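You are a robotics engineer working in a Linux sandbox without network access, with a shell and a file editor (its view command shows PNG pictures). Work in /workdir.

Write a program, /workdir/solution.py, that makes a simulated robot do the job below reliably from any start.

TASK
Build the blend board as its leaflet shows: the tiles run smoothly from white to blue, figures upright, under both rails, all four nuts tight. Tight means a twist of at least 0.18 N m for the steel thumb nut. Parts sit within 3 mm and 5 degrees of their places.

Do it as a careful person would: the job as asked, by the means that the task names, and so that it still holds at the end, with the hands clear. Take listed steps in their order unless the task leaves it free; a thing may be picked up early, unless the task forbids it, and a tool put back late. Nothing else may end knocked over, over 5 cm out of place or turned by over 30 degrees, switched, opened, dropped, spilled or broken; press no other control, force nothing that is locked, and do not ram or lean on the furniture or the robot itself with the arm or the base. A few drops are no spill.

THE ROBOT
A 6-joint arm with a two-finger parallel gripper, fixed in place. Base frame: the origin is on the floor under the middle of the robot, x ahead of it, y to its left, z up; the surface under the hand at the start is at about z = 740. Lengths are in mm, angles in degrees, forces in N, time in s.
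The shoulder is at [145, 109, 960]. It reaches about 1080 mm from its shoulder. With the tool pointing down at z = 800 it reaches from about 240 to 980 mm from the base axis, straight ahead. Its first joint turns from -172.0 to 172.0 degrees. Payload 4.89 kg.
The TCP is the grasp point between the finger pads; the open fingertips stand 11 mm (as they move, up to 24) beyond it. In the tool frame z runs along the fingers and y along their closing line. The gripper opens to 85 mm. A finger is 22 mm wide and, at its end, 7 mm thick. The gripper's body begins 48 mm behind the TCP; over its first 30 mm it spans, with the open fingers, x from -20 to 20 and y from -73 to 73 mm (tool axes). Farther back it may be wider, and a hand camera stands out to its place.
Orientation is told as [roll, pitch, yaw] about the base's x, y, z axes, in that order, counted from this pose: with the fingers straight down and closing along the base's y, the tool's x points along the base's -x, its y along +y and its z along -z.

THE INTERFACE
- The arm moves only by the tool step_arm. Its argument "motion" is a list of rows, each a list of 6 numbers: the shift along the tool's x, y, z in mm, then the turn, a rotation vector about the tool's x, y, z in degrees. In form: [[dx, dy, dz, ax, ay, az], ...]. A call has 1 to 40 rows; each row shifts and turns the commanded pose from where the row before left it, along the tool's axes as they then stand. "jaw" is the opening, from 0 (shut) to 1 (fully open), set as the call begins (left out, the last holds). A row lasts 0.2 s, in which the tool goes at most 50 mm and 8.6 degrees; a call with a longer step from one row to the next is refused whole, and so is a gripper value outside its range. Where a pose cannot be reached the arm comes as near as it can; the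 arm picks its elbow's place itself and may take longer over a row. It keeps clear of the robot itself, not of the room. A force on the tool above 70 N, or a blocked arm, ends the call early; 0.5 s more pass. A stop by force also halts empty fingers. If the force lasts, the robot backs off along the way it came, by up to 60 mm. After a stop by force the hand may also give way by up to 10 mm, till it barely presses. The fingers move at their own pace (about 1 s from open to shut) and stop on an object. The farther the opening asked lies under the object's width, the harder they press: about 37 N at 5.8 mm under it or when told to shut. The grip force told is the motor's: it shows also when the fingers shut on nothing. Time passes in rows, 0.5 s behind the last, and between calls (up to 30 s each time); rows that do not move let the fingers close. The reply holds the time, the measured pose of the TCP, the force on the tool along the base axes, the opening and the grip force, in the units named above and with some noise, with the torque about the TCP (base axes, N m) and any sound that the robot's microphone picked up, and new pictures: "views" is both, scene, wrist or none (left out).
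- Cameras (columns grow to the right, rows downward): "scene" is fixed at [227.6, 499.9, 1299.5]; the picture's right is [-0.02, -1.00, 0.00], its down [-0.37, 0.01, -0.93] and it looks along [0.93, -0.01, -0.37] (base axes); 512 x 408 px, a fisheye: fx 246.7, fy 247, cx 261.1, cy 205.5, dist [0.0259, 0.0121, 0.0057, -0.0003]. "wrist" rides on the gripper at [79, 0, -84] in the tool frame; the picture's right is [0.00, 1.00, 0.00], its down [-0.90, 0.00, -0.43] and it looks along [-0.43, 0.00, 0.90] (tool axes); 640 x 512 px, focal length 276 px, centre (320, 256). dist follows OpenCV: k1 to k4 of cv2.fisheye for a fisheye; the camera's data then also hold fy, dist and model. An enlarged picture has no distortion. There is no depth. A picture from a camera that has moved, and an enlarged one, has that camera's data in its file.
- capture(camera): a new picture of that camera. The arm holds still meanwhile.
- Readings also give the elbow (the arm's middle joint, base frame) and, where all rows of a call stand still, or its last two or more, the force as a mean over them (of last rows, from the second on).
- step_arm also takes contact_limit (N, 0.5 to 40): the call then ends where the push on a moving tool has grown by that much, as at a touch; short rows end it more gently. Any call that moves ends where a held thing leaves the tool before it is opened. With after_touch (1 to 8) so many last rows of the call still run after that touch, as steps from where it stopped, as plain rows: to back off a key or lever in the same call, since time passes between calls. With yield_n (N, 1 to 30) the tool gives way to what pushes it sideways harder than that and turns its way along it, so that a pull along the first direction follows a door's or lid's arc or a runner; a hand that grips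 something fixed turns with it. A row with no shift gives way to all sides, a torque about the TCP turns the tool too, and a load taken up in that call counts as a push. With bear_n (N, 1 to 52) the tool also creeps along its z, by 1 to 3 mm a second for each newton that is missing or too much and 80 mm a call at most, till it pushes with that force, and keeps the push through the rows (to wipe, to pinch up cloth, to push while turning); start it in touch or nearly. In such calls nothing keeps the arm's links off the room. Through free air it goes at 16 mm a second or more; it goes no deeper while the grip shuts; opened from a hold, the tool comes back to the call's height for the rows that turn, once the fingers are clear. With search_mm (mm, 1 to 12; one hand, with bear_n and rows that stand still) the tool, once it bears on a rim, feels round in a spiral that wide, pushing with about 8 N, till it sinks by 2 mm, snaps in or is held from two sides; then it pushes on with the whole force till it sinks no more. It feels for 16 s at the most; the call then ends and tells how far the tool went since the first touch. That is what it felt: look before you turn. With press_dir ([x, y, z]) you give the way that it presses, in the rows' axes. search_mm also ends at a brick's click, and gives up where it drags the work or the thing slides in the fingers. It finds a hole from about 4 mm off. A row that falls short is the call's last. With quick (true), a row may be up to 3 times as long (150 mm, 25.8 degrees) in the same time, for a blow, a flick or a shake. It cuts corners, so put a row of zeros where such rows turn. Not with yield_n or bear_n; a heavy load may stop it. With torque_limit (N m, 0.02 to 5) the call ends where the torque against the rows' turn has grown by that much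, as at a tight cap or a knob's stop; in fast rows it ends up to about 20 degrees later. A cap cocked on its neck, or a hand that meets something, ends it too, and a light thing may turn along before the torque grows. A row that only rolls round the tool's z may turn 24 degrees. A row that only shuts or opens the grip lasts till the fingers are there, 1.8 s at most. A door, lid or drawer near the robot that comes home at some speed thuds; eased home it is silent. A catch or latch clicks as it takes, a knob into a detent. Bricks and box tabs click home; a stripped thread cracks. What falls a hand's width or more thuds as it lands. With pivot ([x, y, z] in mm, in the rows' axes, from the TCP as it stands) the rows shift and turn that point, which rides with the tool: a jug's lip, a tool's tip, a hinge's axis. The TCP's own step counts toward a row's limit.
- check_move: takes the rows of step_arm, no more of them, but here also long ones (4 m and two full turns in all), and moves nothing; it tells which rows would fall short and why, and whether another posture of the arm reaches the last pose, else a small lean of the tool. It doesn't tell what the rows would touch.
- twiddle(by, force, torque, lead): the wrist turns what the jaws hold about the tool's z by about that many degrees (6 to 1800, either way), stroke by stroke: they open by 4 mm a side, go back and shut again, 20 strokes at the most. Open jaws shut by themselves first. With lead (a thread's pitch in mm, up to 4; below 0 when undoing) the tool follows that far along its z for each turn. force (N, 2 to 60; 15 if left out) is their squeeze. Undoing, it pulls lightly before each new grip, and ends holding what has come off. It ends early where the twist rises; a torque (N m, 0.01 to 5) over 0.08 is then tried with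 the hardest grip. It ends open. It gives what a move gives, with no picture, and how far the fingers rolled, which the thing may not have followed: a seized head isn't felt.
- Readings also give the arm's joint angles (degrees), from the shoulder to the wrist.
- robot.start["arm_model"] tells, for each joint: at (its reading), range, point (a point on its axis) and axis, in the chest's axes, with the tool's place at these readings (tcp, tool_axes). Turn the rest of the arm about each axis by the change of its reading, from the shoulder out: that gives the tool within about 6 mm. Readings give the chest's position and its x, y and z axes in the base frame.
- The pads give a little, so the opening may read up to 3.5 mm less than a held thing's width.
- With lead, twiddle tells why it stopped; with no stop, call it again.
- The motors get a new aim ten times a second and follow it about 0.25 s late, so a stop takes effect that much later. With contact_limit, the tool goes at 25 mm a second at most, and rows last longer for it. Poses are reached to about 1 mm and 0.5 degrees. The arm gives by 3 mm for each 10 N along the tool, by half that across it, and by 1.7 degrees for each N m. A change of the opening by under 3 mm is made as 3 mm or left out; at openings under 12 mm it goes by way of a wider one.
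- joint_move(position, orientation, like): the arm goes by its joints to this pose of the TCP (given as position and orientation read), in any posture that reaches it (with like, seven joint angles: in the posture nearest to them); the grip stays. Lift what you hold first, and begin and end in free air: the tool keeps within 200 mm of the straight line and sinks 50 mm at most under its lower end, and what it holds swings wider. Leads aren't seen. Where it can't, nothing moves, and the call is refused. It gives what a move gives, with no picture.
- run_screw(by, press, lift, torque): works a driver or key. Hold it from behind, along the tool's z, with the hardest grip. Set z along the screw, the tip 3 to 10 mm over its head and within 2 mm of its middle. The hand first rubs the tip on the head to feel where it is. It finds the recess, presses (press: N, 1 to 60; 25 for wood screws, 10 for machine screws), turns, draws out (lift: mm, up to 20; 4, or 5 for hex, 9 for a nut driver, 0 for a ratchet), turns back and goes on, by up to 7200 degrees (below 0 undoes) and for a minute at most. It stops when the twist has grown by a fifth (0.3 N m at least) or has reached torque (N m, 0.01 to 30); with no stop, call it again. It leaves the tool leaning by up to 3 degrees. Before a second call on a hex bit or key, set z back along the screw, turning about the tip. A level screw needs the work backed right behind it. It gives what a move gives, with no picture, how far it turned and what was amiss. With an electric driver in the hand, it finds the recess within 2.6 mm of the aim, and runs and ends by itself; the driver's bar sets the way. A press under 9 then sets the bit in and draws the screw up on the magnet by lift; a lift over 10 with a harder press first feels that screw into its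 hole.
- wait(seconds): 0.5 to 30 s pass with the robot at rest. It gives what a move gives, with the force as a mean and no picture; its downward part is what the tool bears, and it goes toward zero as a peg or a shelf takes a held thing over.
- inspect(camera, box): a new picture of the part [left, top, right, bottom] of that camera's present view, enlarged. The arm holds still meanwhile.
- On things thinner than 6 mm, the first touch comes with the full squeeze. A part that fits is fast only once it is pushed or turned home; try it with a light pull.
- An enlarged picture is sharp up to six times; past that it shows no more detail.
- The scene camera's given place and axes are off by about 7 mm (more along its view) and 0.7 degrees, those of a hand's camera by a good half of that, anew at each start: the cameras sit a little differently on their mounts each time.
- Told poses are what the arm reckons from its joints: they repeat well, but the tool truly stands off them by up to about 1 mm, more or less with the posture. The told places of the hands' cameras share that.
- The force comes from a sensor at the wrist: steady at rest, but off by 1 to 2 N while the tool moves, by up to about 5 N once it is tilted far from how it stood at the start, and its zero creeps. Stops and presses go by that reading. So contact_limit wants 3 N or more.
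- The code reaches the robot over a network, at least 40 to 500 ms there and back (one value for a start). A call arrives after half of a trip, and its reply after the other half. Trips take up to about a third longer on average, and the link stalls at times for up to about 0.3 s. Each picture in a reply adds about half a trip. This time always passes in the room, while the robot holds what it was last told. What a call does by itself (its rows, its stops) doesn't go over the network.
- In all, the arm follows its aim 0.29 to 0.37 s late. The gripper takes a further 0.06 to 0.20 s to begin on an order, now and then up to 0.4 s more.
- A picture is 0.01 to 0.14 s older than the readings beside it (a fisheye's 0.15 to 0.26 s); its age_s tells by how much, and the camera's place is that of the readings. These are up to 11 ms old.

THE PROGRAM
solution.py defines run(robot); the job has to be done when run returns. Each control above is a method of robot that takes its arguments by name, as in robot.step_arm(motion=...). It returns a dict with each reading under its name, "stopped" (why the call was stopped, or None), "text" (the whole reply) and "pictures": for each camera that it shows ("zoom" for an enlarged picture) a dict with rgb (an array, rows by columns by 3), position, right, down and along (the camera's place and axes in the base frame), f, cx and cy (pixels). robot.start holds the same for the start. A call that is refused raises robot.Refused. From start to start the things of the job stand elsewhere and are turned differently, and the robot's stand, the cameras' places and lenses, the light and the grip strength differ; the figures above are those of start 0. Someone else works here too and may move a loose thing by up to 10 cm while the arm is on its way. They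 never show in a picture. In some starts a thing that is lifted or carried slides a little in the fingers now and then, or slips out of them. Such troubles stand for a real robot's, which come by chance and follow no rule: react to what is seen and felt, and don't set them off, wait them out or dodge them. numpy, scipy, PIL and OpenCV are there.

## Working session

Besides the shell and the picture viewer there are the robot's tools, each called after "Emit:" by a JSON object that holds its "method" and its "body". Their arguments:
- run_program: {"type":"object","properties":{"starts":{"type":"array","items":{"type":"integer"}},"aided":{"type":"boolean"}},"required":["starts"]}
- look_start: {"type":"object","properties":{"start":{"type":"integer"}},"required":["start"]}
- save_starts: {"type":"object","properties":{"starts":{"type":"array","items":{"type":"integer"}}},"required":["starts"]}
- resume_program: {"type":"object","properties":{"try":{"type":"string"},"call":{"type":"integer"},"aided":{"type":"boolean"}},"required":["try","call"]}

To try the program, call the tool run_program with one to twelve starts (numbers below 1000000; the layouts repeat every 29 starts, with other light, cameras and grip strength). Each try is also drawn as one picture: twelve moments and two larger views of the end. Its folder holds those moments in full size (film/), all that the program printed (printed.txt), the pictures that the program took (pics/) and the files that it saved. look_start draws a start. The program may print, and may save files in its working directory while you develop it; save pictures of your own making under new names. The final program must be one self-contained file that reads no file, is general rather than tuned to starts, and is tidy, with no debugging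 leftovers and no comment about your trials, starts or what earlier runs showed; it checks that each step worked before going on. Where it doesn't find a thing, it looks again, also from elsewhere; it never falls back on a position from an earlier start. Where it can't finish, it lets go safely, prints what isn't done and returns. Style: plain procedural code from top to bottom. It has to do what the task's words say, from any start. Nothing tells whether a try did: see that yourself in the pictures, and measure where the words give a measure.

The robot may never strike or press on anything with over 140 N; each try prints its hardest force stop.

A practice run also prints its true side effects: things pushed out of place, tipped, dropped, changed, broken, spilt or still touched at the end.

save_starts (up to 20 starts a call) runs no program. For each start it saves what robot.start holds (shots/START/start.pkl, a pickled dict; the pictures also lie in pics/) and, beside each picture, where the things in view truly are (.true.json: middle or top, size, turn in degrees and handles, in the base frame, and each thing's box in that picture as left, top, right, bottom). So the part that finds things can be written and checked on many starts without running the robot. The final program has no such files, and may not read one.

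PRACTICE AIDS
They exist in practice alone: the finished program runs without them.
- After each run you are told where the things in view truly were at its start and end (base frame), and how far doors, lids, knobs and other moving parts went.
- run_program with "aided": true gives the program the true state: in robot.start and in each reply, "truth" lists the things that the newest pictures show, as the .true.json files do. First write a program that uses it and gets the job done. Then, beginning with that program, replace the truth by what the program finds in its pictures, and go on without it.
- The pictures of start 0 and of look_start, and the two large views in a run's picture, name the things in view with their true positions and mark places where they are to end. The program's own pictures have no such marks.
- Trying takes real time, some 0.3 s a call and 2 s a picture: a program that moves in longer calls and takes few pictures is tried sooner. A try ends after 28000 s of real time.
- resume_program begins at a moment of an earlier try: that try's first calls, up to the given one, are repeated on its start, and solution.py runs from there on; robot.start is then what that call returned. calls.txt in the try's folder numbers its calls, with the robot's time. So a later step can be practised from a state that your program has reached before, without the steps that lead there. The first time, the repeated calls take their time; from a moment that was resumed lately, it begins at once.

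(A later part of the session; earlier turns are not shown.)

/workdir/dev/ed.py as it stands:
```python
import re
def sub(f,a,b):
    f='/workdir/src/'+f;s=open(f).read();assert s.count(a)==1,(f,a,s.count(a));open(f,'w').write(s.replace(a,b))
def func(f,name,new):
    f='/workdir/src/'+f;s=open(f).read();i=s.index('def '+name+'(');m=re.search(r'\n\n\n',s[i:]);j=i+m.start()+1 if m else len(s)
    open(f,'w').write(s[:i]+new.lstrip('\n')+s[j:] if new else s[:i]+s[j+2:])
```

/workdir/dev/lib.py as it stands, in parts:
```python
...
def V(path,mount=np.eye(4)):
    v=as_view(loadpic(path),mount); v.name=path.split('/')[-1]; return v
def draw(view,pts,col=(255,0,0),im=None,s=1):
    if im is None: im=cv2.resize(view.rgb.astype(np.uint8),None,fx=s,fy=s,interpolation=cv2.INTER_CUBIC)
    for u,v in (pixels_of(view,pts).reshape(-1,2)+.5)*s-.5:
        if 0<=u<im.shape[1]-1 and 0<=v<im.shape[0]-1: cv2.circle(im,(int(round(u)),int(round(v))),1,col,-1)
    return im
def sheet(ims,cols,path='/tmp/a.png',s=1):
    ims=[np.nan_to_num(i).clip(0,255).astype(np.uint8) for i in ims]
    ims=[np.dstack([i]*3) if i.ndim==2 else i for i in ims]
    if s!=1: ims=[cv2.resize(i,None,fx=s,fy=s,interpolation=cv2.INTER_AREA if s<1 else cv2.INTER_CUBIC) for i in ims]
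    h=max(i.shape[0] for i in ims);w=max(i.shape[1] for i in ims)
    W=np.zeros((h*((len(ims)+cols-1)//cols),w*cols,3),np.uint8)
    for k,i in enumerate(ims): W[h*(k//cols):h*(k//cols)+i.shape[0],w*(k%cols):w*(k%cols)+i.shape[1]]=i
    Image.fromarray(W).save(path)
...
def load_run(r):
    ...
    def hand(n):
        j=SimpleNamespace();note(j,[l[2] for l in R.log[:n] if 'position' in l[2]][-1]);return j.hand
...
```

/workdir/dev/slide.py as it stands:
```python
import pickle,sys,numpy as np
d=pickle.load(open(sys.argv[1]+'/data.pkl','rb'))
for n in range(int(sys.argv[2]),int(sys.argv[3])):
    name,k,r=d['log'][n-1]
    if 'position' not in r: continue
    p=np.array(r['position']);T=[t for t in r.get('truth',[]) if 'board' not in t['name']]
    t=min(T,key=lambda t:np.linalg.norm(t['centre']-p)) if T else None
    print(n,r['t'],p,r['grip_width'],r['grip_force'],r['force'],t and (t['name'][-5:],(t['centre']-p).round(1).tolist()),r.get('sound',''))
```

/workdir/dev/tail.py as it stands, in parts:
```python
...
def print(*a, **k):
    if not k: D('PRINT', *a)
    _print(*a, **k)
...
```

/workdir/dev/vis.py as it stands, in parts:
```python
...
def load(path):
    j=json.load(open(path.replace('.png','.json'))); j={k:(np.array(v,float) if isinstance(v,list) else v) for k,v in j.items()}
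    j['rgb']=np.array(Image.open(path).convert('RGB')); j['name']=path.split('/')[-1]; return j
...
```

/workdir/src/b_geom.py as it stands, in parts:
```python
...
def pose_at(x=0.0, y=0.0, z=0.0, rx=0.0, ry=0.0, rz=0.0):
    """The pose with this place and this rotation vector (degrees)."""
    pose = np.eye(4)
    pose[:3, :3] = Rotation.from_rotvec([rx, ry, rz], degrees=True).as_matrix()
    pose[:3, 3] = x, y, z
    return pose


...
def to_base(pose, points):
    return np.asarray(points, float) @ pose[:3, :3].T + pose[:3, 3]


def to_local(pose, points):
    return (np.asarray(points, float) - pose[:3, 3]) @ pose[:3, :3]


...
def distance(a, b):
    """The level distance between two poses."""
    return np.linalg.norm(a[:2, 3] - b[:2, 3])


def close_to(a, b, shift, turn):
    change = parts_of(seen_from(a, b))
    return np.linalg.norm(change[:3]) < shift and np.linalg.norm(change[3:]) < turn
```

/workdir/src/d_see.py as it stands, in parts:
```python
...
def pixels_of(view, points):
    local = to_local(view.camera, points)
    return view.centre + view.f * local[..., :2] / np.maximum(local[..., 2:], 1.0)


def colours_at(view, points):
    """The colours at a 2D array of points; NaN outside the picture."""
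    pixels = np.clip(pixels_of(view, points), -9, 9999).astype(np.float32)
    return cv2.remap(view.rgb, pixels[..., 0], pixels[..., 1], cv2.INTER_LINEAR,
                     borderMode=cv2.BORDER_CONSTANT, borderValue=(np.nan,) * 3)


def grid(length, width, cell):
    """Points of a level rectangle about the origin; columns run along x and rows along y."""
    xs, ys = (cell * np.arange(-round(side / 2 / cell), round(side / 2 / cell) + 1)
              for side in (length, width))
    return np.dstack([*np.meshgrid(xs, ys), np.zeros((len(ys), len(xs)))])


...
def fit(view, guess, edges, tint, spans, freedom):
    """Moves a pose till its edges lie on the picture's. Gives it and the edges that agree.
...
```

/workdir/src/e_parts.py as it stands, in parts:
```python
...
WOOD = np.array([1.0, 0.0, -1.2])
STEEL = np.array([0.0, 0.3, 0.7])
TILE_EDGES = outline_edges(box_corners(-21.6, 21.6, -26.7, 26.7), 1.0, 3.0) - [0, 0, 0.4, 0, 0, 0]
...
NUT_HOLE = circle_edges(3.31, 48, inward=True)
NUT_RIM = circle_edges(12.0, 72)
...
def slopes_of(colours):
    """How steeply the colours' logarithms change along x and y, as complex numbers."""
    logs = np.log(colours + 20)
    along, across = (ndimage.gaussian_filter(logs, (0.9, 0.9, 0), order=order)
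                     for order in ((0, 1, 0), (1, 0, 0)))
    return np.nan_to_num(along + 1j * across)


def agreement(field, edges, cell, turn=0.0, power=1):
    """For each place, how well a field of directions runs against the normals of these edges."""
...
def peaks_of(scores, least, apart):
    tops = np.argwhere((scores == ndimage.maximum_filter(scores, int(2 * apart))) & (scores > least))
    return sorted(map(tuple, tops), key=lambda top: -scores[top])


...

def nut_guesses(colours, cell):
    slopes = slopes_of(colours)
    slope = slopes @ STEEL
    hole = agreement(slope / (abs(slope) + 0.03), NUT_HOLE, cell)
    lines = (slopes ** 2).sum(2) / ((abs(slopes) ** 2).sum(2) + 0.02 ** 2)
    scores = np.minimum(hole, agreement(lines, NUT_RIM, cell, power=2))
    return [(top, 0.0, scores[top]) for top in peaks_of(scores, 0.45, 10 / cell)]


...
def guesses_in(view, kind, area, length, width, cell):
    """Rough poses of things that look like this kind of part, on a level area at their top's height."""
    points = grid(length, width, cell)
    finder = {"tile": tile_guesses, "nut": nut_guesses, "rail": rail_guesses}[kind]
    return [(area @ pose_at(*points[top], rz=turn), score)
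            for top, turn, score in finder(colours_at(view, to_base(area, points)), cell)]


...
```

```bash
cd /workdir; grep -E "twiddle|on stud|TEXT" runs/012_start9/log.txt | cut -c1-200
```

```text
320/637  twiddle None 360 4 38.4
321/637  on stud 3.58 0.24 45
323/704  twiddle None 1050 7 38.4
324/704  on stud 2.34 0.25 39
326/786  twiddle the twist at the wrist rose to the torque asked for 797 8 38.8
327/786  on stud -1.22 0.63 48
358/852  twiddle None 360 3 38.1
359/852  on stud 5.20 0.10 48
361/916  twiddle None 900 6 38.4
362/916  on stud 2.90 0.01 48
364/981  twiddle None 900 6 38.4
365/981  on stud 0.46 0.19 48
367/1005  twiddle the twist at the wrist rose to the torque asked for 20.0 2 38.4
368/1005  on stud -0.96 0.27 48
389/1069  twiddle None 360 4 38.1
390/1069  on stud 4.10 0.32 48
392/1136  twiddle None 1050 7 38.4
393/1136  on stud 1.59 0.23 42
395/1209  twiddle None 826 7 38.4
396/1209  on stud -0.78 0.29 48
398/1224  twiddle the twist at the wrist rose to the torque asked for 1.00 2 38.4
399/1224  on stud -0.80 0.42 48
422/1280  twiddle None 360 3 38.1
423/1280  on stud 5.18 0.22 48
425/1344  twiddle None 900 6 38.4
426/1344  on stud 2.69 0.09 48
428/1408  twiddle None 900 6 38.4
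429/1408  on stud 0.02 0.03 48
431/1444  twiddle the twist at the wrist rose to the torque asked for 204 4 38.8
432/1444  on stud -0.59 0.22 48
437/1452  on stud -0.83 0.23 48
439/1473  twiddle the twist at the wrist rose to the torque asked for 43.0 2 38.8
440/1473  on stud -0.44 0.30 48
445/1480  on stud -0.85 0.08 48
447/1522  twiddle the twist at the wrist rose to the torque asked for 183 5 38.4
448/1522  on stud -0.78 0.00 48
453/1529  on stud 0.04 0.28 48
455/1548  twiddle the twist at the wrist rose to the torque asked for 21.0 2 38.8
456/1548  on stud -0.21 0.16 48
461/1556  on stud -0.41 0.12 48
463/1591  twiddle the twist at the wrist rose to the torque asked for 255 4 38.4
464/1591  on stud -0.90 0.19 48
```

```bash
cd /workdir; cat > dev/t1.py <<'E'
exec(open('dev/lib.py').read())
ims=[]
for s,n,xy in ((4,359,(23.2,-214)),(5,284,(-261,-118)),(8,286,(-261,-93))):
    R=load_run(f'012_start{s}');v=R.view(n);j=R.job
    p=j.board@pose_at(*xy);p[2,3]=j.table+15
    g=guesses_in(v,'nut',p,82,82,0.5)
    print(s,v.name,[(to_local(p,a[:3,3]),b) for a,b in g])
    colours=colours_at(v,to_base(p,grid(82,82,.5)));cell=.5
    slopes = slopes_of(colours)
    slope = slopes @ STEEL
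    hole = agreement(slope / (abs(slope) + 0.03), NUT_HOLE, cell)
    lines = (slopes ** 2).sum(2) / ((abs(slopes) ** 2).sum(2) + 0.02 ** 2)
    rim=agreement(lines, NUT_RIM, cell, power=2);print(hole.max(),rim.max())
    q,a=fit(v,p,NUT_HOLE,STEEL,(2,.8,.4),(5,5,0,0,0,0));print(len(a))
    ims.append(draw(v,to_base(q,NUT_RIM[::4,:3])))
sheet(ims,3,s=.8)
E
python3 dev/t1.py
```

```text
4 412_zoom.png [(array([-0. ,  0.5,  0. ]), np.float32(0.46304587))]
0.5545169 0.81007934
29
5 327_zoom.png [(array([ 0.5, -0. ,  0. ]), np.float32(0.7016792))]
0.7447159 0.7016792
29
8 330_zoom.png [(array([ 0.5, -0. ,  0. ]), np.float32(0.5521958))]
0.57197875 0.6347035
32
```

View /tmp/a.png

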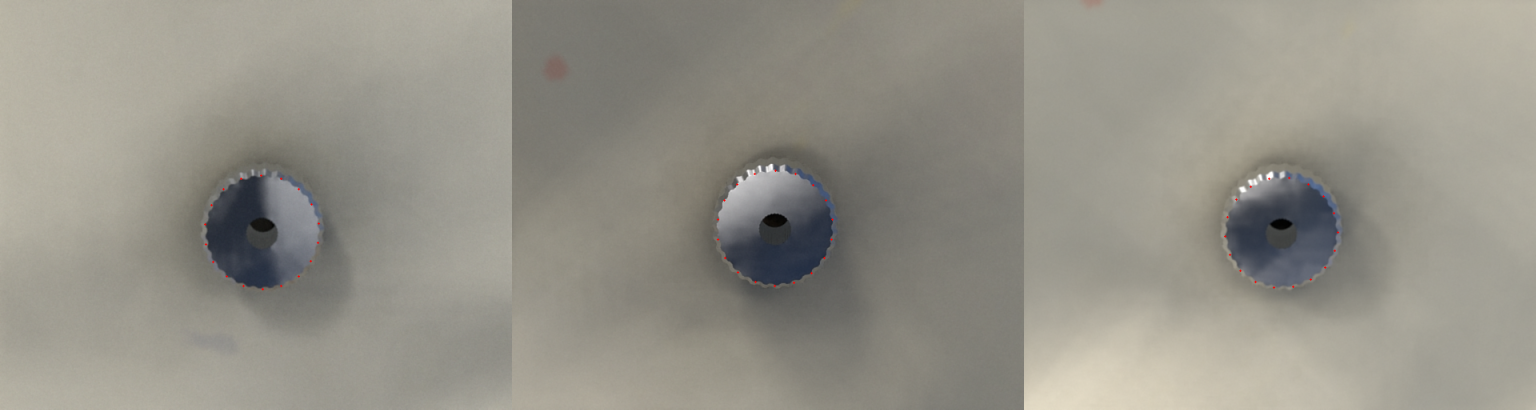

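```bash
cd /workdir; cat > dev/t2.py <<'E'
exec(open('dev/lib.py').read())
data=[]
for r in sorted(glob.glob('runs/01[12]_*')):
    try: R=load_run(r)
    except Exception as e: print(r,e); continue
    for n,f in R.pic.items():
        l=R.log[n-1]
        if l[0]!='inspect': continue
        nuts=[t for t in (l[2].get('truth') or []) if 'nut' in t['name']]
        if not nuts: continue
        v=R.view(n)
        for t in nuts:
            c=np.array(t['centre'],float)+[0,0,7.5]
            px=pixels_of(v,c)
            if abs(px-[320,256]).max()<150: data.append((r,n,f,R.job.mount,c,R.hand(n)))
print(len(data)); print(nuts[0] if nuts else None)
pickle.dump(data,open('dev/nuts.pkl','wb'))
E
python3 dev/t2.py; python3 - <<'E'
import pickle
d=pickle.load(open('/workdir/runs/012_start9/data.pkl','rb'))
for l in d['log'][318:322]: print(l[0],l[1],{k:v for k,v in l[2].items()})
E
```

```text
377
{'name': 'steel thumb nut', 'centre': [847.0, -207.0, 798.0], 'size': [26.0, 26.0, 15.0], 'yaw': -77.0, 'tilt': 0, 'foot_top_z': [790.0, 805.0]}
inspect {'camera': 'wrist', 'box': [254, 269, 376, 366]} {'stopped': None, '5.25 times; it has an f, cx and cy of its own': '', 'truth': [{'name': 'blend board', 'centre': [804.0, -26.0, 772.0], 'size': [400.0, 130.0, 64.0], 'yaw': -90.0, 'tilt': 0, 'foot_top_z': [740.0, 804.0]}, {'name': 'canvas tile', 'centre': [811.0, 116.0, 771.0], 'size': [44.0, 54.0, 18.0], 'yaw': -90.0, 'tilt': 0, 'foot_top_z': [762.0, 780.0]}, {'name': 'canvas tile', 'centre': [811.0, 69.0, 771.0], 'size': [44.0, 54.0, 18.0], 'yaw': -90.0, 'tilt': 0, 'foot_top_z': [762.0, 780.0]}, {'name': 'canvas tile', 'centre': [811.0, 22.0, 771.0], 'size': [44.0, 54.0, 18.0], 'yaw': -90.0, 'tilt': 0, 'foot_top_z': [762.0, 780.0]}, {'name': 'canvas tile', 'centre': [811.0, -26.0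, 771.0], 'size': [44.0, 54.0, 18.0], 'yaw': -90.0, 'tilt': 0, 'foot_top_z': [762.0, 780.0]}, {'name': 'canvas tile', 'centre': [811.0, -72.0, 771.0], 'size': [44.0, 54.0, 18.0], 'yaw': -90.0, 'tilt': 0, 'foot_top_z': [762.0, 780.0]}, {'name': 'canvas tile', 'centre': [811.0, -119.0, 771.0], 'size': [44.0, 54.0, 18.0], 'yaw': -90.0, 'tilt': 0, 'foot_top_z': [762.0, 780.0]}, {'name': 'canvas tile', 'centre': [811.0, -167.0, 771.0], 'size': [44.0, 54.0, 18.0], 'yaw': -90.0, 'tilt': 0, 'foot_top_z': [762.0, 780.0]}, {'name': 'clamp rail', 'centre': [847.0, -25.0, 785.0], 'size': [396.0, 26.0, 10.0], 'yaw': 90.0, 'tilt': 0, 'foot_top_z': [780.0, 790.0]}, {'name': 'clamp rail', 'centre': [776.0, -26.0, 785.0], 'size': [396.0, 26.0, 10.0], 'yaw': 90.0, 'tilt': 0, 'foot_top_z': [780.0, 790.0]}, {'name': 'steel thumb nut', 'centre': [846.0, 157.0, 804.0], 'size': [26.0, 26.0, 15.0], 'yaw': -14.0, 'tilt': 0, 'foot_top_z': [796.0, 811.0]}, {'name': 'blend board leaflet', 'centre': [1114.0, 2.0, 873.0], 'size': [420.0, 193.0, 265.0], 'yaw': -92.0, 'tilt': 0, 'foot_top_z': [740.0, 1005.0]}]}
twiddle {'by': 360, 'lead': 1.0, 'torque': 0.3} {'stopped': None, 't': 636.8, 'position': [845.1, 157.0, 821.6], 'orientation': [0.2, -0.9, -0.1], 'force': [0.0, -0.2, -0.2], 'mean force': [-0.04, -0.05, -0.38], 'wrist_torque': [0.03, -0.01, 0.02], 'grip_width': 38.4, 'grip_force': 0.0, 'joint angles': [1.6, 51.0, 0.0, 64.0, 115.9, 89.9, 1.7], 'elbow': [390.2, 16.2, 1226.8], 'chest position': [-0.1, -0.1, 960.1], 'chest axes': [[1.0, 0.0, 0.0], [0.0, 1.0, 0.0], [0.0, 0.0, 1.0]], 'fingers rolled': 360.0, 'strokes': 4, 'truth': [{'name': 'blend board', 'centre': [804.0, -25.0, 772.0], 'size': [400.0, 130.0, 64.0], 'yaw': -90.0, 'tilt': 0, 'foot_top_z': [740.0, 804.0]}, {'name': 'canvas tile', 'centre':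 [810.0, 116.0, 771.0], 'size': [44.0, 54.0, 18.0], 'yaw': -90.0, 'tilt': 0, 'foot_top_z': [762.0, 780.0]}, {'name': 'canvas tile', 'centre': [810.0, 69.0, 771.0], 'size': [44.0, 54.0, 18.0], 'yaw': -90.0, 'tilt': 0, 'foot_top_z': [762.0, 780.0]}, {'name': 'canvas tile', 'centre': [811.0, 22.0, 771.0], 'size': [44.0, 54.0, 18.0], 'yaw': -90.0, 'tilt': 0, 'foot_top_z': [762.0, 780.0]}, {'name': 'canvas tile', 'centre': [810.0, -26.0, 771.0], 'size': [44.0, 54.0, 18.0], 'yaw': -90.0, 'tilt': 0, 'foot_top_z': [762.0, 780.0]}, {'name': 'canvas tile', 'centre': [811.0, -72.0, 771.0], 'size': [44.0, 54.0, 18.0], 'yaw': -90.0, 'tilt': 0, 'foot_top_z': [762.0, 780.0]}, {'name': 'canvas tile', 'centre': [811.0, -119.0, 771.0], 'size': [44.0, 54.0, 18.0], 'yaw': -90.0, 'tilt': 0, 'foot_top_z': [762.0, 780.0]}, {'name': 'canvas tile', 'centre': [811.0, -167.0, 771.0], 'size': [44.0, 54.0, 18.0], 'yaw': -90.0, 'tilt': 0, 'foot_top_z': [762.0, 780.0]}, {'name': 'clamp rail', 'centre': [847.0, -25.0, 785.0], 'size': [396.0, 26.0, 10.0], 'yaw': 90.0, 'tilt': 0, 'foot_top_z': [780.0, 790.0]}, {'name': 'clamp rail', 'centre': [775.0, -26.0, 785.0], 'size': [396.0, 26.0, 10.0], 'yaw': 90.0, 'tilt': 0, 'foot_top_z': [780.0, 790.0]}, {'name': 'steel thumb nut', 'centre': [846.0, 157.0, 803.0], 'size': [26.0, 26.0, 15.0], 'yaw': -15.0, 'tilt': 0, 'foot_top_z': [795.0, 810.0]}, {'name': 'blend board leaflet', 'centre': [1114.0, 2.0, 873.0], 'size': [420.0, 193.0, 265.0], 'yaw': -92.0, 'tilt': 0, 'foot_top_z': [740.0, 1005.0]}]}
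inspect {'camera': 'wrist', 'box': [257, 267, 374, 361]} {'stopped': None, '5.45 times; it has an f, cx and cy of its own': '', 'truth': [{'name': 'blend board', 'centre': [804.0, -25.0, 772.0], 'size': [400.0, 130.0, 64.0], 'yaw': -90.0, 'tilt': 0, 'foot_top_z': [740.0, 804.0]}, {'name': 'canvas tile', 'centre': [810.0, 116.0, 771.0], 'size': [44.0, 54.0, 18.0], 'yaw': -90.0, 'tilt': 0, 'foot_top_z': [762.0, 780.0]}, {'name': 'canvas tile', 'centre': [810.0, 69.0, 771.0], 'size': [44.0, 54.0, 18.0], 'yaw': -90.0, 'tilt': 0, 'foot_top_z': [762.0, 780.0]}, {'name': 'canvas tile', 'centre': [811.0, 22.0, 771.0], 'size': [44.0, 54.0, 18.0], 'yaw': -90.0, 'tilt': 0, 'foot_top_z': [762.0, 780.0]}, {'name': 'canvas tile', 'centre': [810.0, -26.0, 771.0], 'size': [44.0, 54.0, 18.0], 'yaw': -90.0, 'tilt': 0, 'foot_top_z': [762.0, 780.0]}, {'name': 'canvas tile', 'centre': [811.0, -72.0, 771.0], 'size': [44.0, 54.0, 18.0], 'yaw': -90.0, 'tilt': 0, 'foot_top_z': [762.0, 780.0]}, {'name': 'canvas tile', 'centre': [811.0, -119.0, 771.0], 'size': [44.0, 54.0, 18.0], 'yaw': -90.0, 'tilt': 0, 'foot_top_z': [762.0, 780.0]}, {'name': 'canvas tile', 'centre': [811.0, -167.0, 771.0], 'size': [44.0, 54.0, 18.0], 'yaw': -90.0, 'tilt': 0, 'foot_top_z': [762.0, 780.0]}, {'name': 'clamp rail', 'centre': [847.0, -25.0, 785.0], 'size': [396.0, 26.0, 10.0], 'yaw': 90.0, 'tilt': 0, 'foot_top_z': [780.0, 790.0]}, {'name': 'clamp rail', 'centre': [775.0, -26.0, 785.0], 'size': [396.0, 26.0, 10.0], 'yaw': 90.0, 'tilt': 0, 'foot_top_z': [780.0, 790.0]}, {'name': 'steel thumb nut', 'centre': [846.0, 157.0, 803.0], 'size': [26.0, 26.0, 15.0], 'yaw': -15.0, 'tilt': 0, 'foot_top_z': [795.0, 810.0]}, {'name': 'blend board leaflet', 'centre': [1114.0, 2.0, 873.0], 'size': [420.0, 193.0, 265.0], 'yaw': -92.0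, 'tilt': 0, 'foot_top_z': [740.0, 1005.0]}]}
step_arm {'contact_limit': 5} {'stopped': None, 't': 639.4, 'position': [845.3, 158.5, 821.5], 'orientation': [0.2, 0.0, -0.1], 'force': [-0.3, 0.2, -0.4], 'wrist_torque': [-0.03, -0.05, 0.01], 'grip_width': 38.4, 'grip_force': 0.1, 'joint angles': [1.7, 51.5, 0.0, 62.8, 114.3, 89.8, 1.8], 'elbow': [392.0, 16.8, 1225.0], "joints allow a turn about the tool's z of": [170.0, -170.0], 'chest position': [-0.1, -0.1, 960.1], 'chest axes': [[1.0, 0.0, 0.0], [0.0, 1.0, 0.0], [0.0, 0.0, 1.0]], 'truth': [{'name': 'blend board', 'centre': [804.0, -25.0, 772.0], 'size': [400.0, 130.0, 64.0], 'yaw': -90.0, 'tilt': 0, 'foot_top_z': [740.0, 804.0]}, {'name': 'canvas tile', 'centre': [810.0, 116.0, 771.0], 'size': [44.0, 54.0, 18.0], 'yaw': -90.0, 'tilt': 0, 'foot_top_z': [762.0, 780.0]}, {'name': 'canvas tile', 'centre': [810.0, 69.0, 771.0], 'size': [44.0, 54.0, 18.0], 'yaw': -90.0, 'tilt': 0, 'foot_top_z': [762.0, 780.0]}, {'name': 'canvas tile', 'centre': [811.0, 22.0, 771.0], 'size': [44.0, 54.0, 18.0], 'yaw': -90.0, 'tilt': 0, 'foot_top_z': [762.0, 780.0]}, {'name': 'canvas tile', 'centre': [810.0, -26.0, 771.0], 'size': [44.0, 54.0, 18.0], 'yaw': -90.0, 'tilt': 0, 'foot_top_z': [762.0, 780.0]}, {'name': 'canvas tile', 'centre': [811.0, -72.0, 771.0], 'size': [44.0, 54.0, 18.0], 'yaw': -90.0, 'tilt': 0, 'foot_top_z': [762.0, 780.0]}, {'name': 'canvas tile', 'centre': [811.0, -119.0, 771.0], 'size': [44.0, 54.0, 18.0], 'yaw': -90.0, 'tilt': 0, 'foot_top_z': [762.0, 780.0]}, {'name': 'canvas tile', 'centre': [811.0, -167.0, 771.0], 'size': [44.0, 54.0, 18.0], 'yaw': -90.0, 'tilt': 0, 'foot_top_z': [762.0, 780.0]}, {'name': 'clamp rail', 'centre': [847.0, -25.0, 785.0], 'size': [396.0, 26.0, 10.0], 'yaw': 90.0, 'tilt': 0, 'foot_top_z': [780.0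, 790.0]}, {'name': 'clamp rail', 'centre': [775.0, -26.0, 785.0], 'size': [396.0, 26.0, 10.0], 'yaw': 90.0, 'tilt': 0, 'foot_top_z': [780.0, 790.0]}, {'name': 'steel thumb nut', 'centre': [846.0, 157.0, 803.0], 'size': [26.0, 26.0, 15.0], 'yaw': -15.0, 'tilt': 0, 'foot_top_z': [795.0, 810.0]}, {'name': 'blend board leaflet', 'centre': [1114.0, 2.0, 873.0], 'size': [420.0, 193.0, 265.0], 'yaw': -92.0, 'tilt': 0, 'foot_top_z': [740.0, 1005.0]}]}
```

```bash
cd /workdir; cat > dev/t3.py <<'E'
exec(open('dev/lib.py').read())
data=pickle.load(open('dev/nuts.pkl','rb'))
tints={'steel':STEEL,'none':None,'b1':np.array([-.5,-.3,1.3]),'b2':np.array([-.8,-.8,2.0]),'b3':np.array([-1,-1,2.2])}
res=[];crops=[]
rng=np.random.default_rng(0)
for r,n,f,m,c,h in data:
    v=V(f,m);g=pose_at(*c)@pose_at(*rng.normal(0,.3,2))
    row=[];P=[]
    for k,t in tints.items():
        q,a=fit(v,g,NUT_HOLE,t,(2,.8,.4),(5,5,0,0,0,0));row.append(len(a));P.append(q[:2,3])
    b=P[int(np.argmax(row))]
    res.append(row+[np.linalg.norm(p-b) for p in P])
    crops.append(colours_at(v,to_base(pose_at(*b,c[2]),grid(30,30,.2))))
res=np.array(res)
for i,k in enumerate(tints): print(k,np.percentile(res[:,i],[0,1,3,10,50]),np.percentile(res[:,5+i],[50,90,97,99,100]))
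print('best',np.percentile(res[:,:5].max(1),[0,1,3,10,50]))
o=np.argsort(res[:,:5].max(1)+.3*res[:,0]);o=[i for k,i in enumerate(o) if not any(data[i][0]==data[j][0] and np.linalg.norm(data[i][4]-data[j][4])<1 and close_to(data[i][5],data[j][5],8,3) for j in o[:k])][:30]
for i in o: print(data[i][0][5:],data[i][1],data[i][4][2],res[i])
sheet([crops[i] for i in o],10)
E
python3 dev/t3.py
```

```text
steel [ 0.   20.76 26.28 39.   48.  ] [0.   0.03 0.09 0.26 3.06]
none [10.   17.   27.28 40.6  48.  ] [0.   0.02 0.06 1.89 3.12]
b1 [ 0.  38.  39.  46.6 48. ] [0.   0.02 0.04 0.08 1.12]
b2 [ 0. 29. 36. 47. 48.] [0.01 0.03 0.07 0.12 1.12]
b3 [ 0.    0.   15.28 39.6  48.  ] [0.01 0.06 0.18 1.25 2.54]
best [10.   39.76 43.28 48.   48.  ]
012_start9 464 805.5 [ 0.   10.    0.    0.    0.    1.12  0.    1.12  1.12  1.12]
011_start24 130 808.5 [15.   18.   15.   15.   12.    0.27  0.    0.27  0.27  0.32]
012_start9 324 807.5 [39.   39.   39.   35.   16.    0.    0.    0.01  0.04  0.07]
012_start10 474 807.5 [39.   39.   39.   29.   22.    0.    0.    0.    0.01  0.02]
012_start7 301 807.5 [39.   40.   38.   38.   23.    0.    0.    0.02  0.06  0.05]
011_start1 354 808.5 [40.   40.   39.   34.   15.    0.    0.    0.    0.01  2.54]
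012_start10 357 807.5 [40.   40.   39.   28.   22.    0.    0.    0.01  0.02  0.01]
012_start4 297 807.5 [40.   40.   40.   39.   26.    0.    0.01  0.02  0.06  0.09]
012_start7 488 805.5 [14.   24.   40.   45.   48.    3.06  2.17  0.11  0.05  0.  ]
012_start3 278 807.5 [41.   41.   41.   40.    0.    0.    0.    0.01  0.02  0.83]
012_start8 322 754.5 [20.   41.   48.   47.   48.    0.06  0.02  0.    0.01  0.02]
012_start3 339 807.5 [42.   42.   42.   41.    0.    0.    0.    0.01  0.02  1.2 ]
012_start9 32 754.5 [24.   24.   47.   48.   48.    1.37  1.37  0.01  0.    0.  ]
012_start7 42 754.5 [41.   43.   38.   36.   32.    0.    0.    0.02  0.04  0.09]
012_start10 402 807.5 [39. 44. 39. 35. 24.  0.  0.  0.  0.  0.]
012_start5 292 754.5 [26.   26.   48.   48.   48.    0.02  0.02  0.    0.01  0.01]
012_start4 353 807.5 [43.   43.   41.   39.   25.    0.    0.    0.01  0.04  0.08]
012_start4 359 754.5 [29.   45.   45.   48.   48.    0.03  0.02  0.01  0.    0.  ]
012_start10 466 835.5 [29.   48.   48.   48.   48.    0.15  0.    0.04  0.01  0.01]
012_start3 355 754.5 [31.   34.   47.   48.   48.    0.03  0.03  0.01  0.    0.01]
012_start10 327 807.5 [39.   46.   39.   38.   27.    0.01  0.    0.01  0.01  0.03]
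012_start7 369 807.5 [44.   45.   43.   41.   29.    0.    0.    0.01  0.03  0.06]
012_start3 316 754.5 [34.   38.   42.   47.   48.    0.01  0.01  0.01  0.01  0.  ]
012_start10 456 833.5 [35.   48.   47.   48.   48.    0.11  0.    0.02  0.    0.  ]
011_start24 97 754.5 [35.   35.   38.   47.   48.    0.01  0.01  0.01  0.    0.  ]
012_start9 393 807.5 [42.   46.   40.   32.   20.    0.02  0.    0.02  0.02  0.06]
012_start10 422 831.5 [39.   48.   47.   48.   48.    0.08  0.    0.02  0.01  0.  ]
012_start10 448 833.5 [39.   48.   48.   48.   48.    0.2   0.    0.02  0.01  0.01]
012_start10 477 805.5 [46.   46.   45.   45.   31.    0.    0.    0.    0.    0.03]
012_start10 360 805.5 [46.   46.   46.   46.   34.    0.    0.    0.    0.01  0.03]
```

View /tmp/a.png

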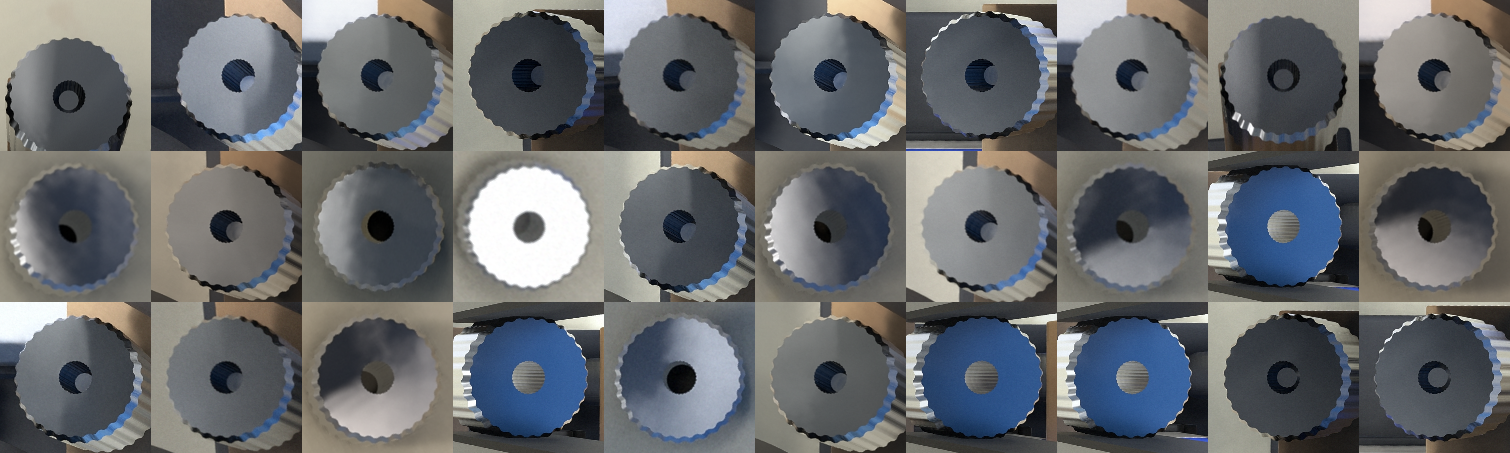

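```bash
cd /workdir; python3 - <<'E'
import sys;sys.path.insert(0,'dev')
from ed import *
sub('e_parts.py',"STEEL = np.array([0.0, 0.3, 0.7])","STEEL = [np.array(tint) for tint in ([-0.5, -0.3, 1.3], [0.0, 0.3, 0.7], [-0.8, -0.8, 2.0])]")
func('e_parts.py','nut_guesses','''
def nut_guesses(colours, cell):
    slopes = slopes_of(colours)
    hole = np.max([agreement(slopes @ tint / (abs(slopes @ tint) + 0.03), NUT_HOLE, cell) for tint in STEEL], 0)
    lines = (slopes ** 2).sum(2) / ((abs(slopes) ** 2).sum(2) + 0.02 ** 2)
    scores = np.minimum(hole, agreement(lines, NUT_RIM, cell, power=2))
    return [(top, 0.0, scores[top]) for top in peaks_of(scores, 0.45, 10 / cell)]
''')
E
cat > dev/t4.py <<'E'
exec(open('dev/lib.py').read())
data=pickle.load(open('dev/nuts.pkl','rb'))
S=[]
for r,n,f,m,c,h in data:
    if c[2]>760: continue
    v=V(f,m);g=pose_at(*c)
    G=guesses_in(v,'nut',g,82,82,.5)
    S.append((max([s for p,s in G if distance(p,g)<5]+[0]),max([s for p,s in G if distance(p,g)>5]+[0])))
print(len(S),np.percentile(S,[0,1,3,10,50,90,100],axis=0))
E
python3 dev/t4.py
```

```text
169 [[0.58 0.  ]
 [0.61 0.  ]
 [0.62 0.  ]
 [0.66 0.  ]
 [0.78 0.  ]
 [0.88 0.  ]
 [0.93 0.  ]]
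```

```bash
cd /workdir; cut -c1-150 runs/012_start6/log.txt | grep -v " scan " | tail -75
```

```text
135/285  board [0.06 0.10 -0.00 0.03] 254 110
138/290  refine [-0.03 -0.11 0.02 -0.03] 157
139/290  grip [1.78 -0.24 -0.08 0.15 -0.20 -0.06] 1.00 1
143/298  grip [-0.16 0.21 0.57 -0.00 0.02 -0.02] 0.82 1
143/298  dip 1.00 [-0.84 1.26 0.26 -0.10 0.05 0.16] [0.20 0.80 -0.60]
144/304  laid True [-0.41 0.72 0.93 0.04 0.12 0.12] [-0.20 0.00 -0.70]
147/309  refine [-0.22 -0.05 0.12 -0.04] 271
148/309  SEAT [0.17 0.67 0.80 0.05 -0.42 0.09]
148/309 take tile 50 [-117 -253] lean 0.00 w 54 gap 21.3 posture [-8.90 73 422]
152/319  sight [0.95 0.94] dz -0.70 miss 0.11
157/336 STOP stopped in row 29: the held thing left the tool; the commanded pose is now the measured one None
157/336 PRINT the 50% tile: the tile is not in the fingers
166/347 take tile 50 [47.5 -13.6] lean 0.00 w 54 gap 8.61 posture [-18.6 55 171]
170/357  sight [0.95 0.95] dz 25.5 miss 0.35
176/370  board [0.13 0.54 0.69 0.08] 285 110
179/375  refine [0.08 0.09 -0.01 -0.06] 244
180/375  grip [-0.21 0.39 0.33 0.02 0.20 -0.04] 1.00 1
184/383  grip [0.04 -0.38 0.07 0.05 0.13 -0.12] 1.00 1
184/383  dip 1.00 [0.48 -0.43 0.31 0.23 0.26 0.10] [0.00 0.10 -0.60]
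185/388  laid True [-0.00 -0.75 0.03 -0.03 -0.07 0.05] [0.50 0.50 -0.70]
188/393  refine [0.08 -0.07 0.04 0.03] 418
189/393  SEAT [-0.25 -0.56 0.13 0.01 0.18 0.05]
189/393 take tile 65 [266 -136] lean 0.00 w 54 gap 36.7 posture [-38.6 27.0 224]
193/400  sight [0.95 0.95] dz -1.29 miss 0.02
199/418  board [-0.16 -0.22 -0.70 0.03] 253 113
202/423  refine [-0.19 -0.24 -0.24 -0.04] 552
203/423  grip [1.81 -0.13 -0.03 0.27 -0.26 -0.08] 1.00 1
208/432  grip [-0.20 0.06 0.28 0.14 -0.16 -0.01] 0.96 1
208/432  dip 1.14 [0.29 -0.29 -0.07 0.08 0.00 0.01] [0.00 0.80 -0.10]
209/438  laid True [0.06 -0.35 1.07 0.22 -0.01 0.11] [2.30 -0.80 0.10]
212/443  refine [0.17 -0.21 -0.11 0.02] 592
213/443  SEAT [0.25 -0.27 0.89 -0.01 -0.39 0.05]
213/443 take tile 80 [-302 203] lean 40.0 w 54 gap 39.9 posture [13.8 -135 12.4]
217/451  sight [0.96 0.96] dz -0.01 miss 0.60
224/472  put down [-240 -225] 0.20
226/477 take tile 80 [-240 -225] lean 0.00 w 54 gap 58 posture [4.74 43.8 367]
230/487  sight [0.96 0.96] dz -0.36 miss 0.08
236/502  board [-0.17 0.55 1.08 0.01] 278 113
239/507  refine [-0.28 -0.00 -0.08 -0.02] 220
240/507  grip [0.57 0.05 0.13 -0.18 0.09 -0.12] 1.00 1
245/517  grip [-0.01 0.26 -0.26 0.12 -0.02 0.06] 1.00 1
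245/517  dip 1.14 [-0.01 0.49 0.58 0.28 0.22 0.34] [-0.40 0.60 -0.80]
246/523  laid True [0.47 -0.25 0.72 -0.26 0.18 0.12] [0.00 0.10 -0.10]
249/528  refine [0.20 -0.13 0.07 0.00] 204
250/528  SEAT [0.35 -0.41 0.09 -0.01 0.07 0.06]
250/528 take tile 95 [-302 -48.0] lean 0.00 w 54 gap 27.5 posture [8.43 62 176]
254/535  sight [0.97 0.96] dz -1.09 miss 0.34
260/551  board [0.21 0.10 -0.01 0.01] 287 109
263/557  refine [-0.22 -0.03 -0.03 0.06] 304
264/557  grip [0.51 0.11 -0.19 0.14 0.10 -0.04] 0.97 1
268/565  grip [-0.08 0.37 0.16 -0.19 -0.02 0.03] 0.96 1
268/565  dip 1.00 [-0.04 0.19 -0.09 -0.18 -0.11 0.16] [-0.70 0.60 -0.20]
269/571  laid True [0.61 -0.30 -0.10 0.05 0.37 0.00] [0.60 0.70 -0.40]
272/576  refine [-0.20 0.32 -0.04 -0.03] 304
273/576  SEAT [0.24 -0.73 -0.04 -0.07 0.06 -0.03]
273/576 take rail None [-23.7 91] lean 0.00 w 26.0 gap 6.01 posture [-11.6 78 75]
278/590  floor 0.68 [-0.70 0.40 0.60]
282/598 STOP stopped in row 5: the held thing left the tool; the commanded pose is now the measured one None
282/598 PRINT the back rail: the rail is not in the fingers
285/604 take rail None [-23.5 87] lean 0.00 w 26.0 gap 3.30 posture [-11.6 78 78]
290/617 PRINT the back rail: the hand touched something beside the rail
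290/617 take rail None [-24.0 87] lean 0.00 w 26.0 gap 3.30 posture [-11.6 -102 78]
295/632 PRINT the back rail: the hand touched something beside the rail
295/632 take rail None [-23.6 88] lean 0.00 w 26.0 gap 3.93 posture [-15.6 74 72]
297/640 PRINT the back rail: the rail is not where it was
299/644 take rail None [-23.4 87] lean 0.00 w 26.0 gap 3.80 posture [-15.6 74 72]
301/650 PRINT the back rail: the rail is not where it was
303/654 take rail None [-23.5 88] lean 0.00 w 26.0 gap 4.17 posture [-15.6 74 72]
305/660 PRINT the back rail: the rail is not where it was
307/664 take rail None [-23.6 87] lean 0.00 w 26.0 gap 3.90 posture [-15.6 74 72]
309/670 PRINT the back rail: the rail is not where it was
311/674 take rail None [-23.5 87] lean 0.00 w 26.0 gap 3.69 posture [-15.6 74 73]
313/680 PRINT the back rail: the rail is not where it was
313/680 PRINT Not done: the back rail
315/684 END real 813 cpu 39.4
```

```bash
cd /workdir; python3 dev/slide.py runs/012_start6 274 298 | cut -c1-220; cat > dev/t1.py <<'E'
exec(open('dev/lib.py').read())
R=load_run('012_start6')
ims=[R.view(n).rgb for n in (284,287,297,301)]
sheet(ims,2)
for n in range(286,296):
    l=R.log[n-1]; print(n,l[0],l[1],l[2].get('position'),l[2].get('force'),l[2].get('grip_width'),(l[2]['stopped'] or '')[:60], to_local(R.job.board,l[2]['position']) if 'position' in l[2] else '')
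print([t for t in R.log[286][2]['truth'] if 'rail' in t['name'] or t['name']=='blend board'])
E
python3 dev/t1.py
```

```text
274 580.0 [910.4  12.  934.3] 84.7 0.1 [-0.8, 0.1, -0.3] (' tile', [-90.4, 22.0, -163.3]) 
276 583.3 [910.4 -37.6 788.9] 36.0 0.1 [-0.1, -0.3, 0.1] (' rail', [0.6, 2.6, -43.9]) 
277 586.7 [910.6 -37.5 768.1] 36.0 0.2 [-0.5, 0.2, 0.2] (' rail', [0.4, 2.5, -23.1]) 
278 590.1 [910.7 -37.4 763.5] 36.0 0.0 [-0.7, 0.4, 0.6] (' rail', [0.3, 2.4, -18.5]) 
279 591.4 [910.4 -37.6 765.4] 36.0 0.0 [-0.5, 0.2, -0.4] (' rail', [0.6, 2.6, -20.4]) 
280 594.0 [910.3 -37.6 765.3] 26.1 34.3 [-0.8, 0.0, -0.1] (' rail', [0.7, 2.6, -20.3]) 
281 595.9 [910.4 -37.5 789.9] 26.1 34.6 [-0.7, 0.3, -1.4] (' rail', [-0.4, 2.5, -19.9]) 
282 597.6 [910.5 -37.6 853.8] 17.7 0.0 [-0.7, 0.2, -0.4] (' rail', [-2.5, 2.6, -108.8]) 
283 601.7 [ 871.3  -34.8 1070.2] 17.7 0.1 [-1.1, 0.3, -0.2] (' tile', [-51.3, 21.8, -299.2]) 
284 603.7 [ 871.3  -34.7 1070.3] 85.3 0.1 [-0.7, 0.2, -0.1] (' tile', [-51.3, 21.7, -299.3]) 
286 609.1 [907.5  12.6 935.6] 85.3 0.1 [-0.4, 0.2, -0.1] (' tile', [-87.5, 21.4, -164.6]) 
288 612.4 [908.  -37.4 790.4] 35.7 0.1 [-0.9, 0.4, -0.2] (' rail', [0.0, 2.4, -45.4]) 
289 615.3 [908.6 -37.5 776.4] 35.7 0.0 [0.5, 0.3, -0.5] (' rail', [-0.6, 2.5, -31.4]) 
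290 617.0 [907.2 -37.3 790.9] 35.7 0.0 [-0.7, 0.0, -1.0] (' rail', [0.8, 2.3, -45.9]) 
291 624.3 [907.6 -88.2 936.4] 85.3 0.0 [-0.4, 0.7, -0.8] (' tile', [-88.6, -18.8, -165.4]) 
293 627.6 [907.5 -37.9 789.8] 36.5 0.0 [-0.9, -0.2, -0.5] (' rail', [0.5, 2.9, -44.8]) 
294 630.3 [907.7 -37.8 779.1] 36.5 0.1 [-0.7, 0.7, 0.4] (' rail', [0.3, 2.8, -34.1]) 
295 632.0 [907.2 -37.9 789.2] 36.5 0.1 [-0.9, 0.6, -0.3] (' rail', [0.8, 2.9, -44.2]) 
296 639.5 [906.2 -48.  935.5] 85.3 0.1 [-0.7, 0.3, -0.7] (' tile', [-87.2, -13.0, -164.5]) 
286 step_arm {'jaw': 1.0} [907.5, 12.6, 935.6] [-0.4, 0.2, -0.1] 85.3  [-74.05  87.23 172.7 ]
287 capture {'camera': 'wrist'} None None None  
288 step_arm {'jaw': 0.4235294117647059} [908.0, -37.4, 790.4] [-0.9, 0.4, -0.2] 35.7  [-24.05  87.76  27.5 ]
289 step_arm {'contact_limit': 4} [908.6, -37.5, 776.4] [0.5, 0.3, -0.5] 35.7 stopped in row 11: the force on the tool changed by as much  [-23.95  88.36  13.5 ]
290 step_arm {} [907.2, -37.3, 790.9] [-0.7, 0.0, -1.0] 35.7  [-24.15  86.96  28.  ]
291 step_arm {'jaw': 1.0} [907.6, -88.2, 936.4] [-0.4, 0.7, -0.8] 85.3  [ 26.75  87.39 173.5 ]
292 capture {'camera': 'wrist'} None None None  
293 step_arm {'jaw': 0.4235294117647059} [907.5, -37.9, 789.8] [-0.9, -0.2, -0.5] 36.5  [-23.55  87.26  26.9 ]
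294 step_arm {'contact_limit': 4} [907.7, -37.8, 779.1] [-0.7, 0.7, 0.4] 36.5 stopped in row 10: the force on the tool changed by as much  [-23.65  87.46  16.2 ]
295 step_arm {} [907.2, -37.9, 789.2] [-0.9, 0.6, -0.3] 36.5  [-23.55  86.96  26.3 ]
[{'name': 'blend board', 'centre': [813.0, -60.0, 772.0], 'size': [400.0, 130.0, 64.0], 'yaw': -90.0, 'tilt': 0, 'foot_top_z': [740.0, 804.0]}, {'name': 'clamp rail', 'centre': [908.0, -35.0, 745.0], 'size': [396.0, 26.0, 10.0], 'yaw': -90.0, 'tilt': 0, 'foot_top_z': [740.0, 750.0]}, {'name': 'clamp rail', 'centre': [699.0, 4.0, 745.0], 'size': [396.0, 26.0, 10.0], 'yaw': 89.0, 'tilt': 0, 'foot_top_z': [740.0, 750.0]}]
```

View /tmp/a.png

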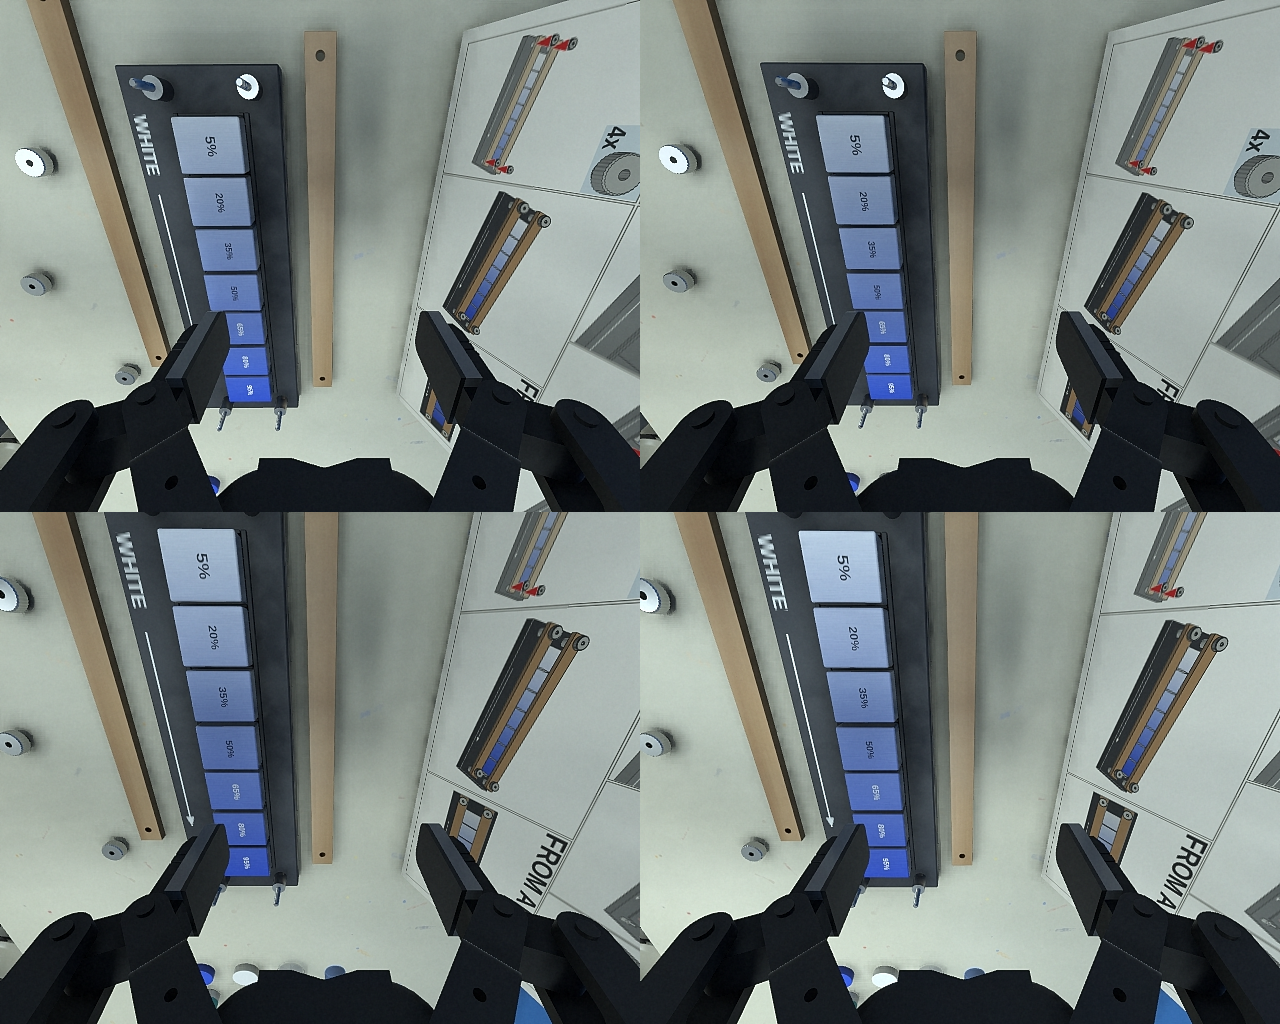

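```bash
cd /workdir; cat > dev/drops.py <<'E'
exec(open('dev/lib.py').read())
for r in sorted(glob.glob('runs/'+sys.argv[1])):
    try: R=load_run(r)
    except Exception as e: continue
    for i,l in enumerate(R.log):
        if 'left the tool' in (l[2].get('stopped') or ''):
            k=max(j for j in range(i) if 'jaw' in R.log[j][1])
            p=np.array(l[2]['position']);w=R.log[k][2]['grip_width']
            T=[t for x in R.log[i+1:i+4] for t in x[2].get('truth',[]) if any(a in t['name'] for a in ('tile','rail','nut')) and (w>40)==('tile' in t['name'])]
            old=[t for x in R.log[max(0,k-45):k] for t in x[2].get('truth',[])]
            T=[t for t in T if not any(o['name']==t['name'] and np.linalg.norm(np.subtract(o['centre'],t['centre']))<2 for o in old)] or T
            t=min(T,key=lambda t:np.linalg.norm(np.array(t['centre'])[:2]-p[:2])) if T else None
            print(r[5:],i+1,'dt %.1f'%(l[2]['t']-R.log[k][2]['t']),'dist %.0f'%np.linalg.norm(p-R.log[k][2]['position']),'at',to_local(R.job.board,p).round(),t and (t['name'][-4:],to_local(R.job.board,t['centre']).round(),t['tilt']))
E
python3 dev/drops.py '0*'
```

```text
011_start5 57 dt 5.0 dist 161 at [-47.  -9.  93.] ('rail', array([-44.,   4.,   8.]), 0)
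012_start6 58 dt 8.9 dist 475 at [ 217. -264.   28.] ('tile', array([ 211., -254.,  -14.]), 0)
012_start6 73 dt 9.4 dist 433 at [-132.   -3.   78.] ('tile', array([-95.,  -0.,   8.]), 0)
012_start6 157 dt 8.1 dist 304 at [46. -9. 84.] ('tile', array([ 46., -14.,  12.]), 0)
012_start6 282 dt 3.6 dist 89 at [-24.  90.  91.] ('rail', array([-26.,  88., -18.]), 0)
```

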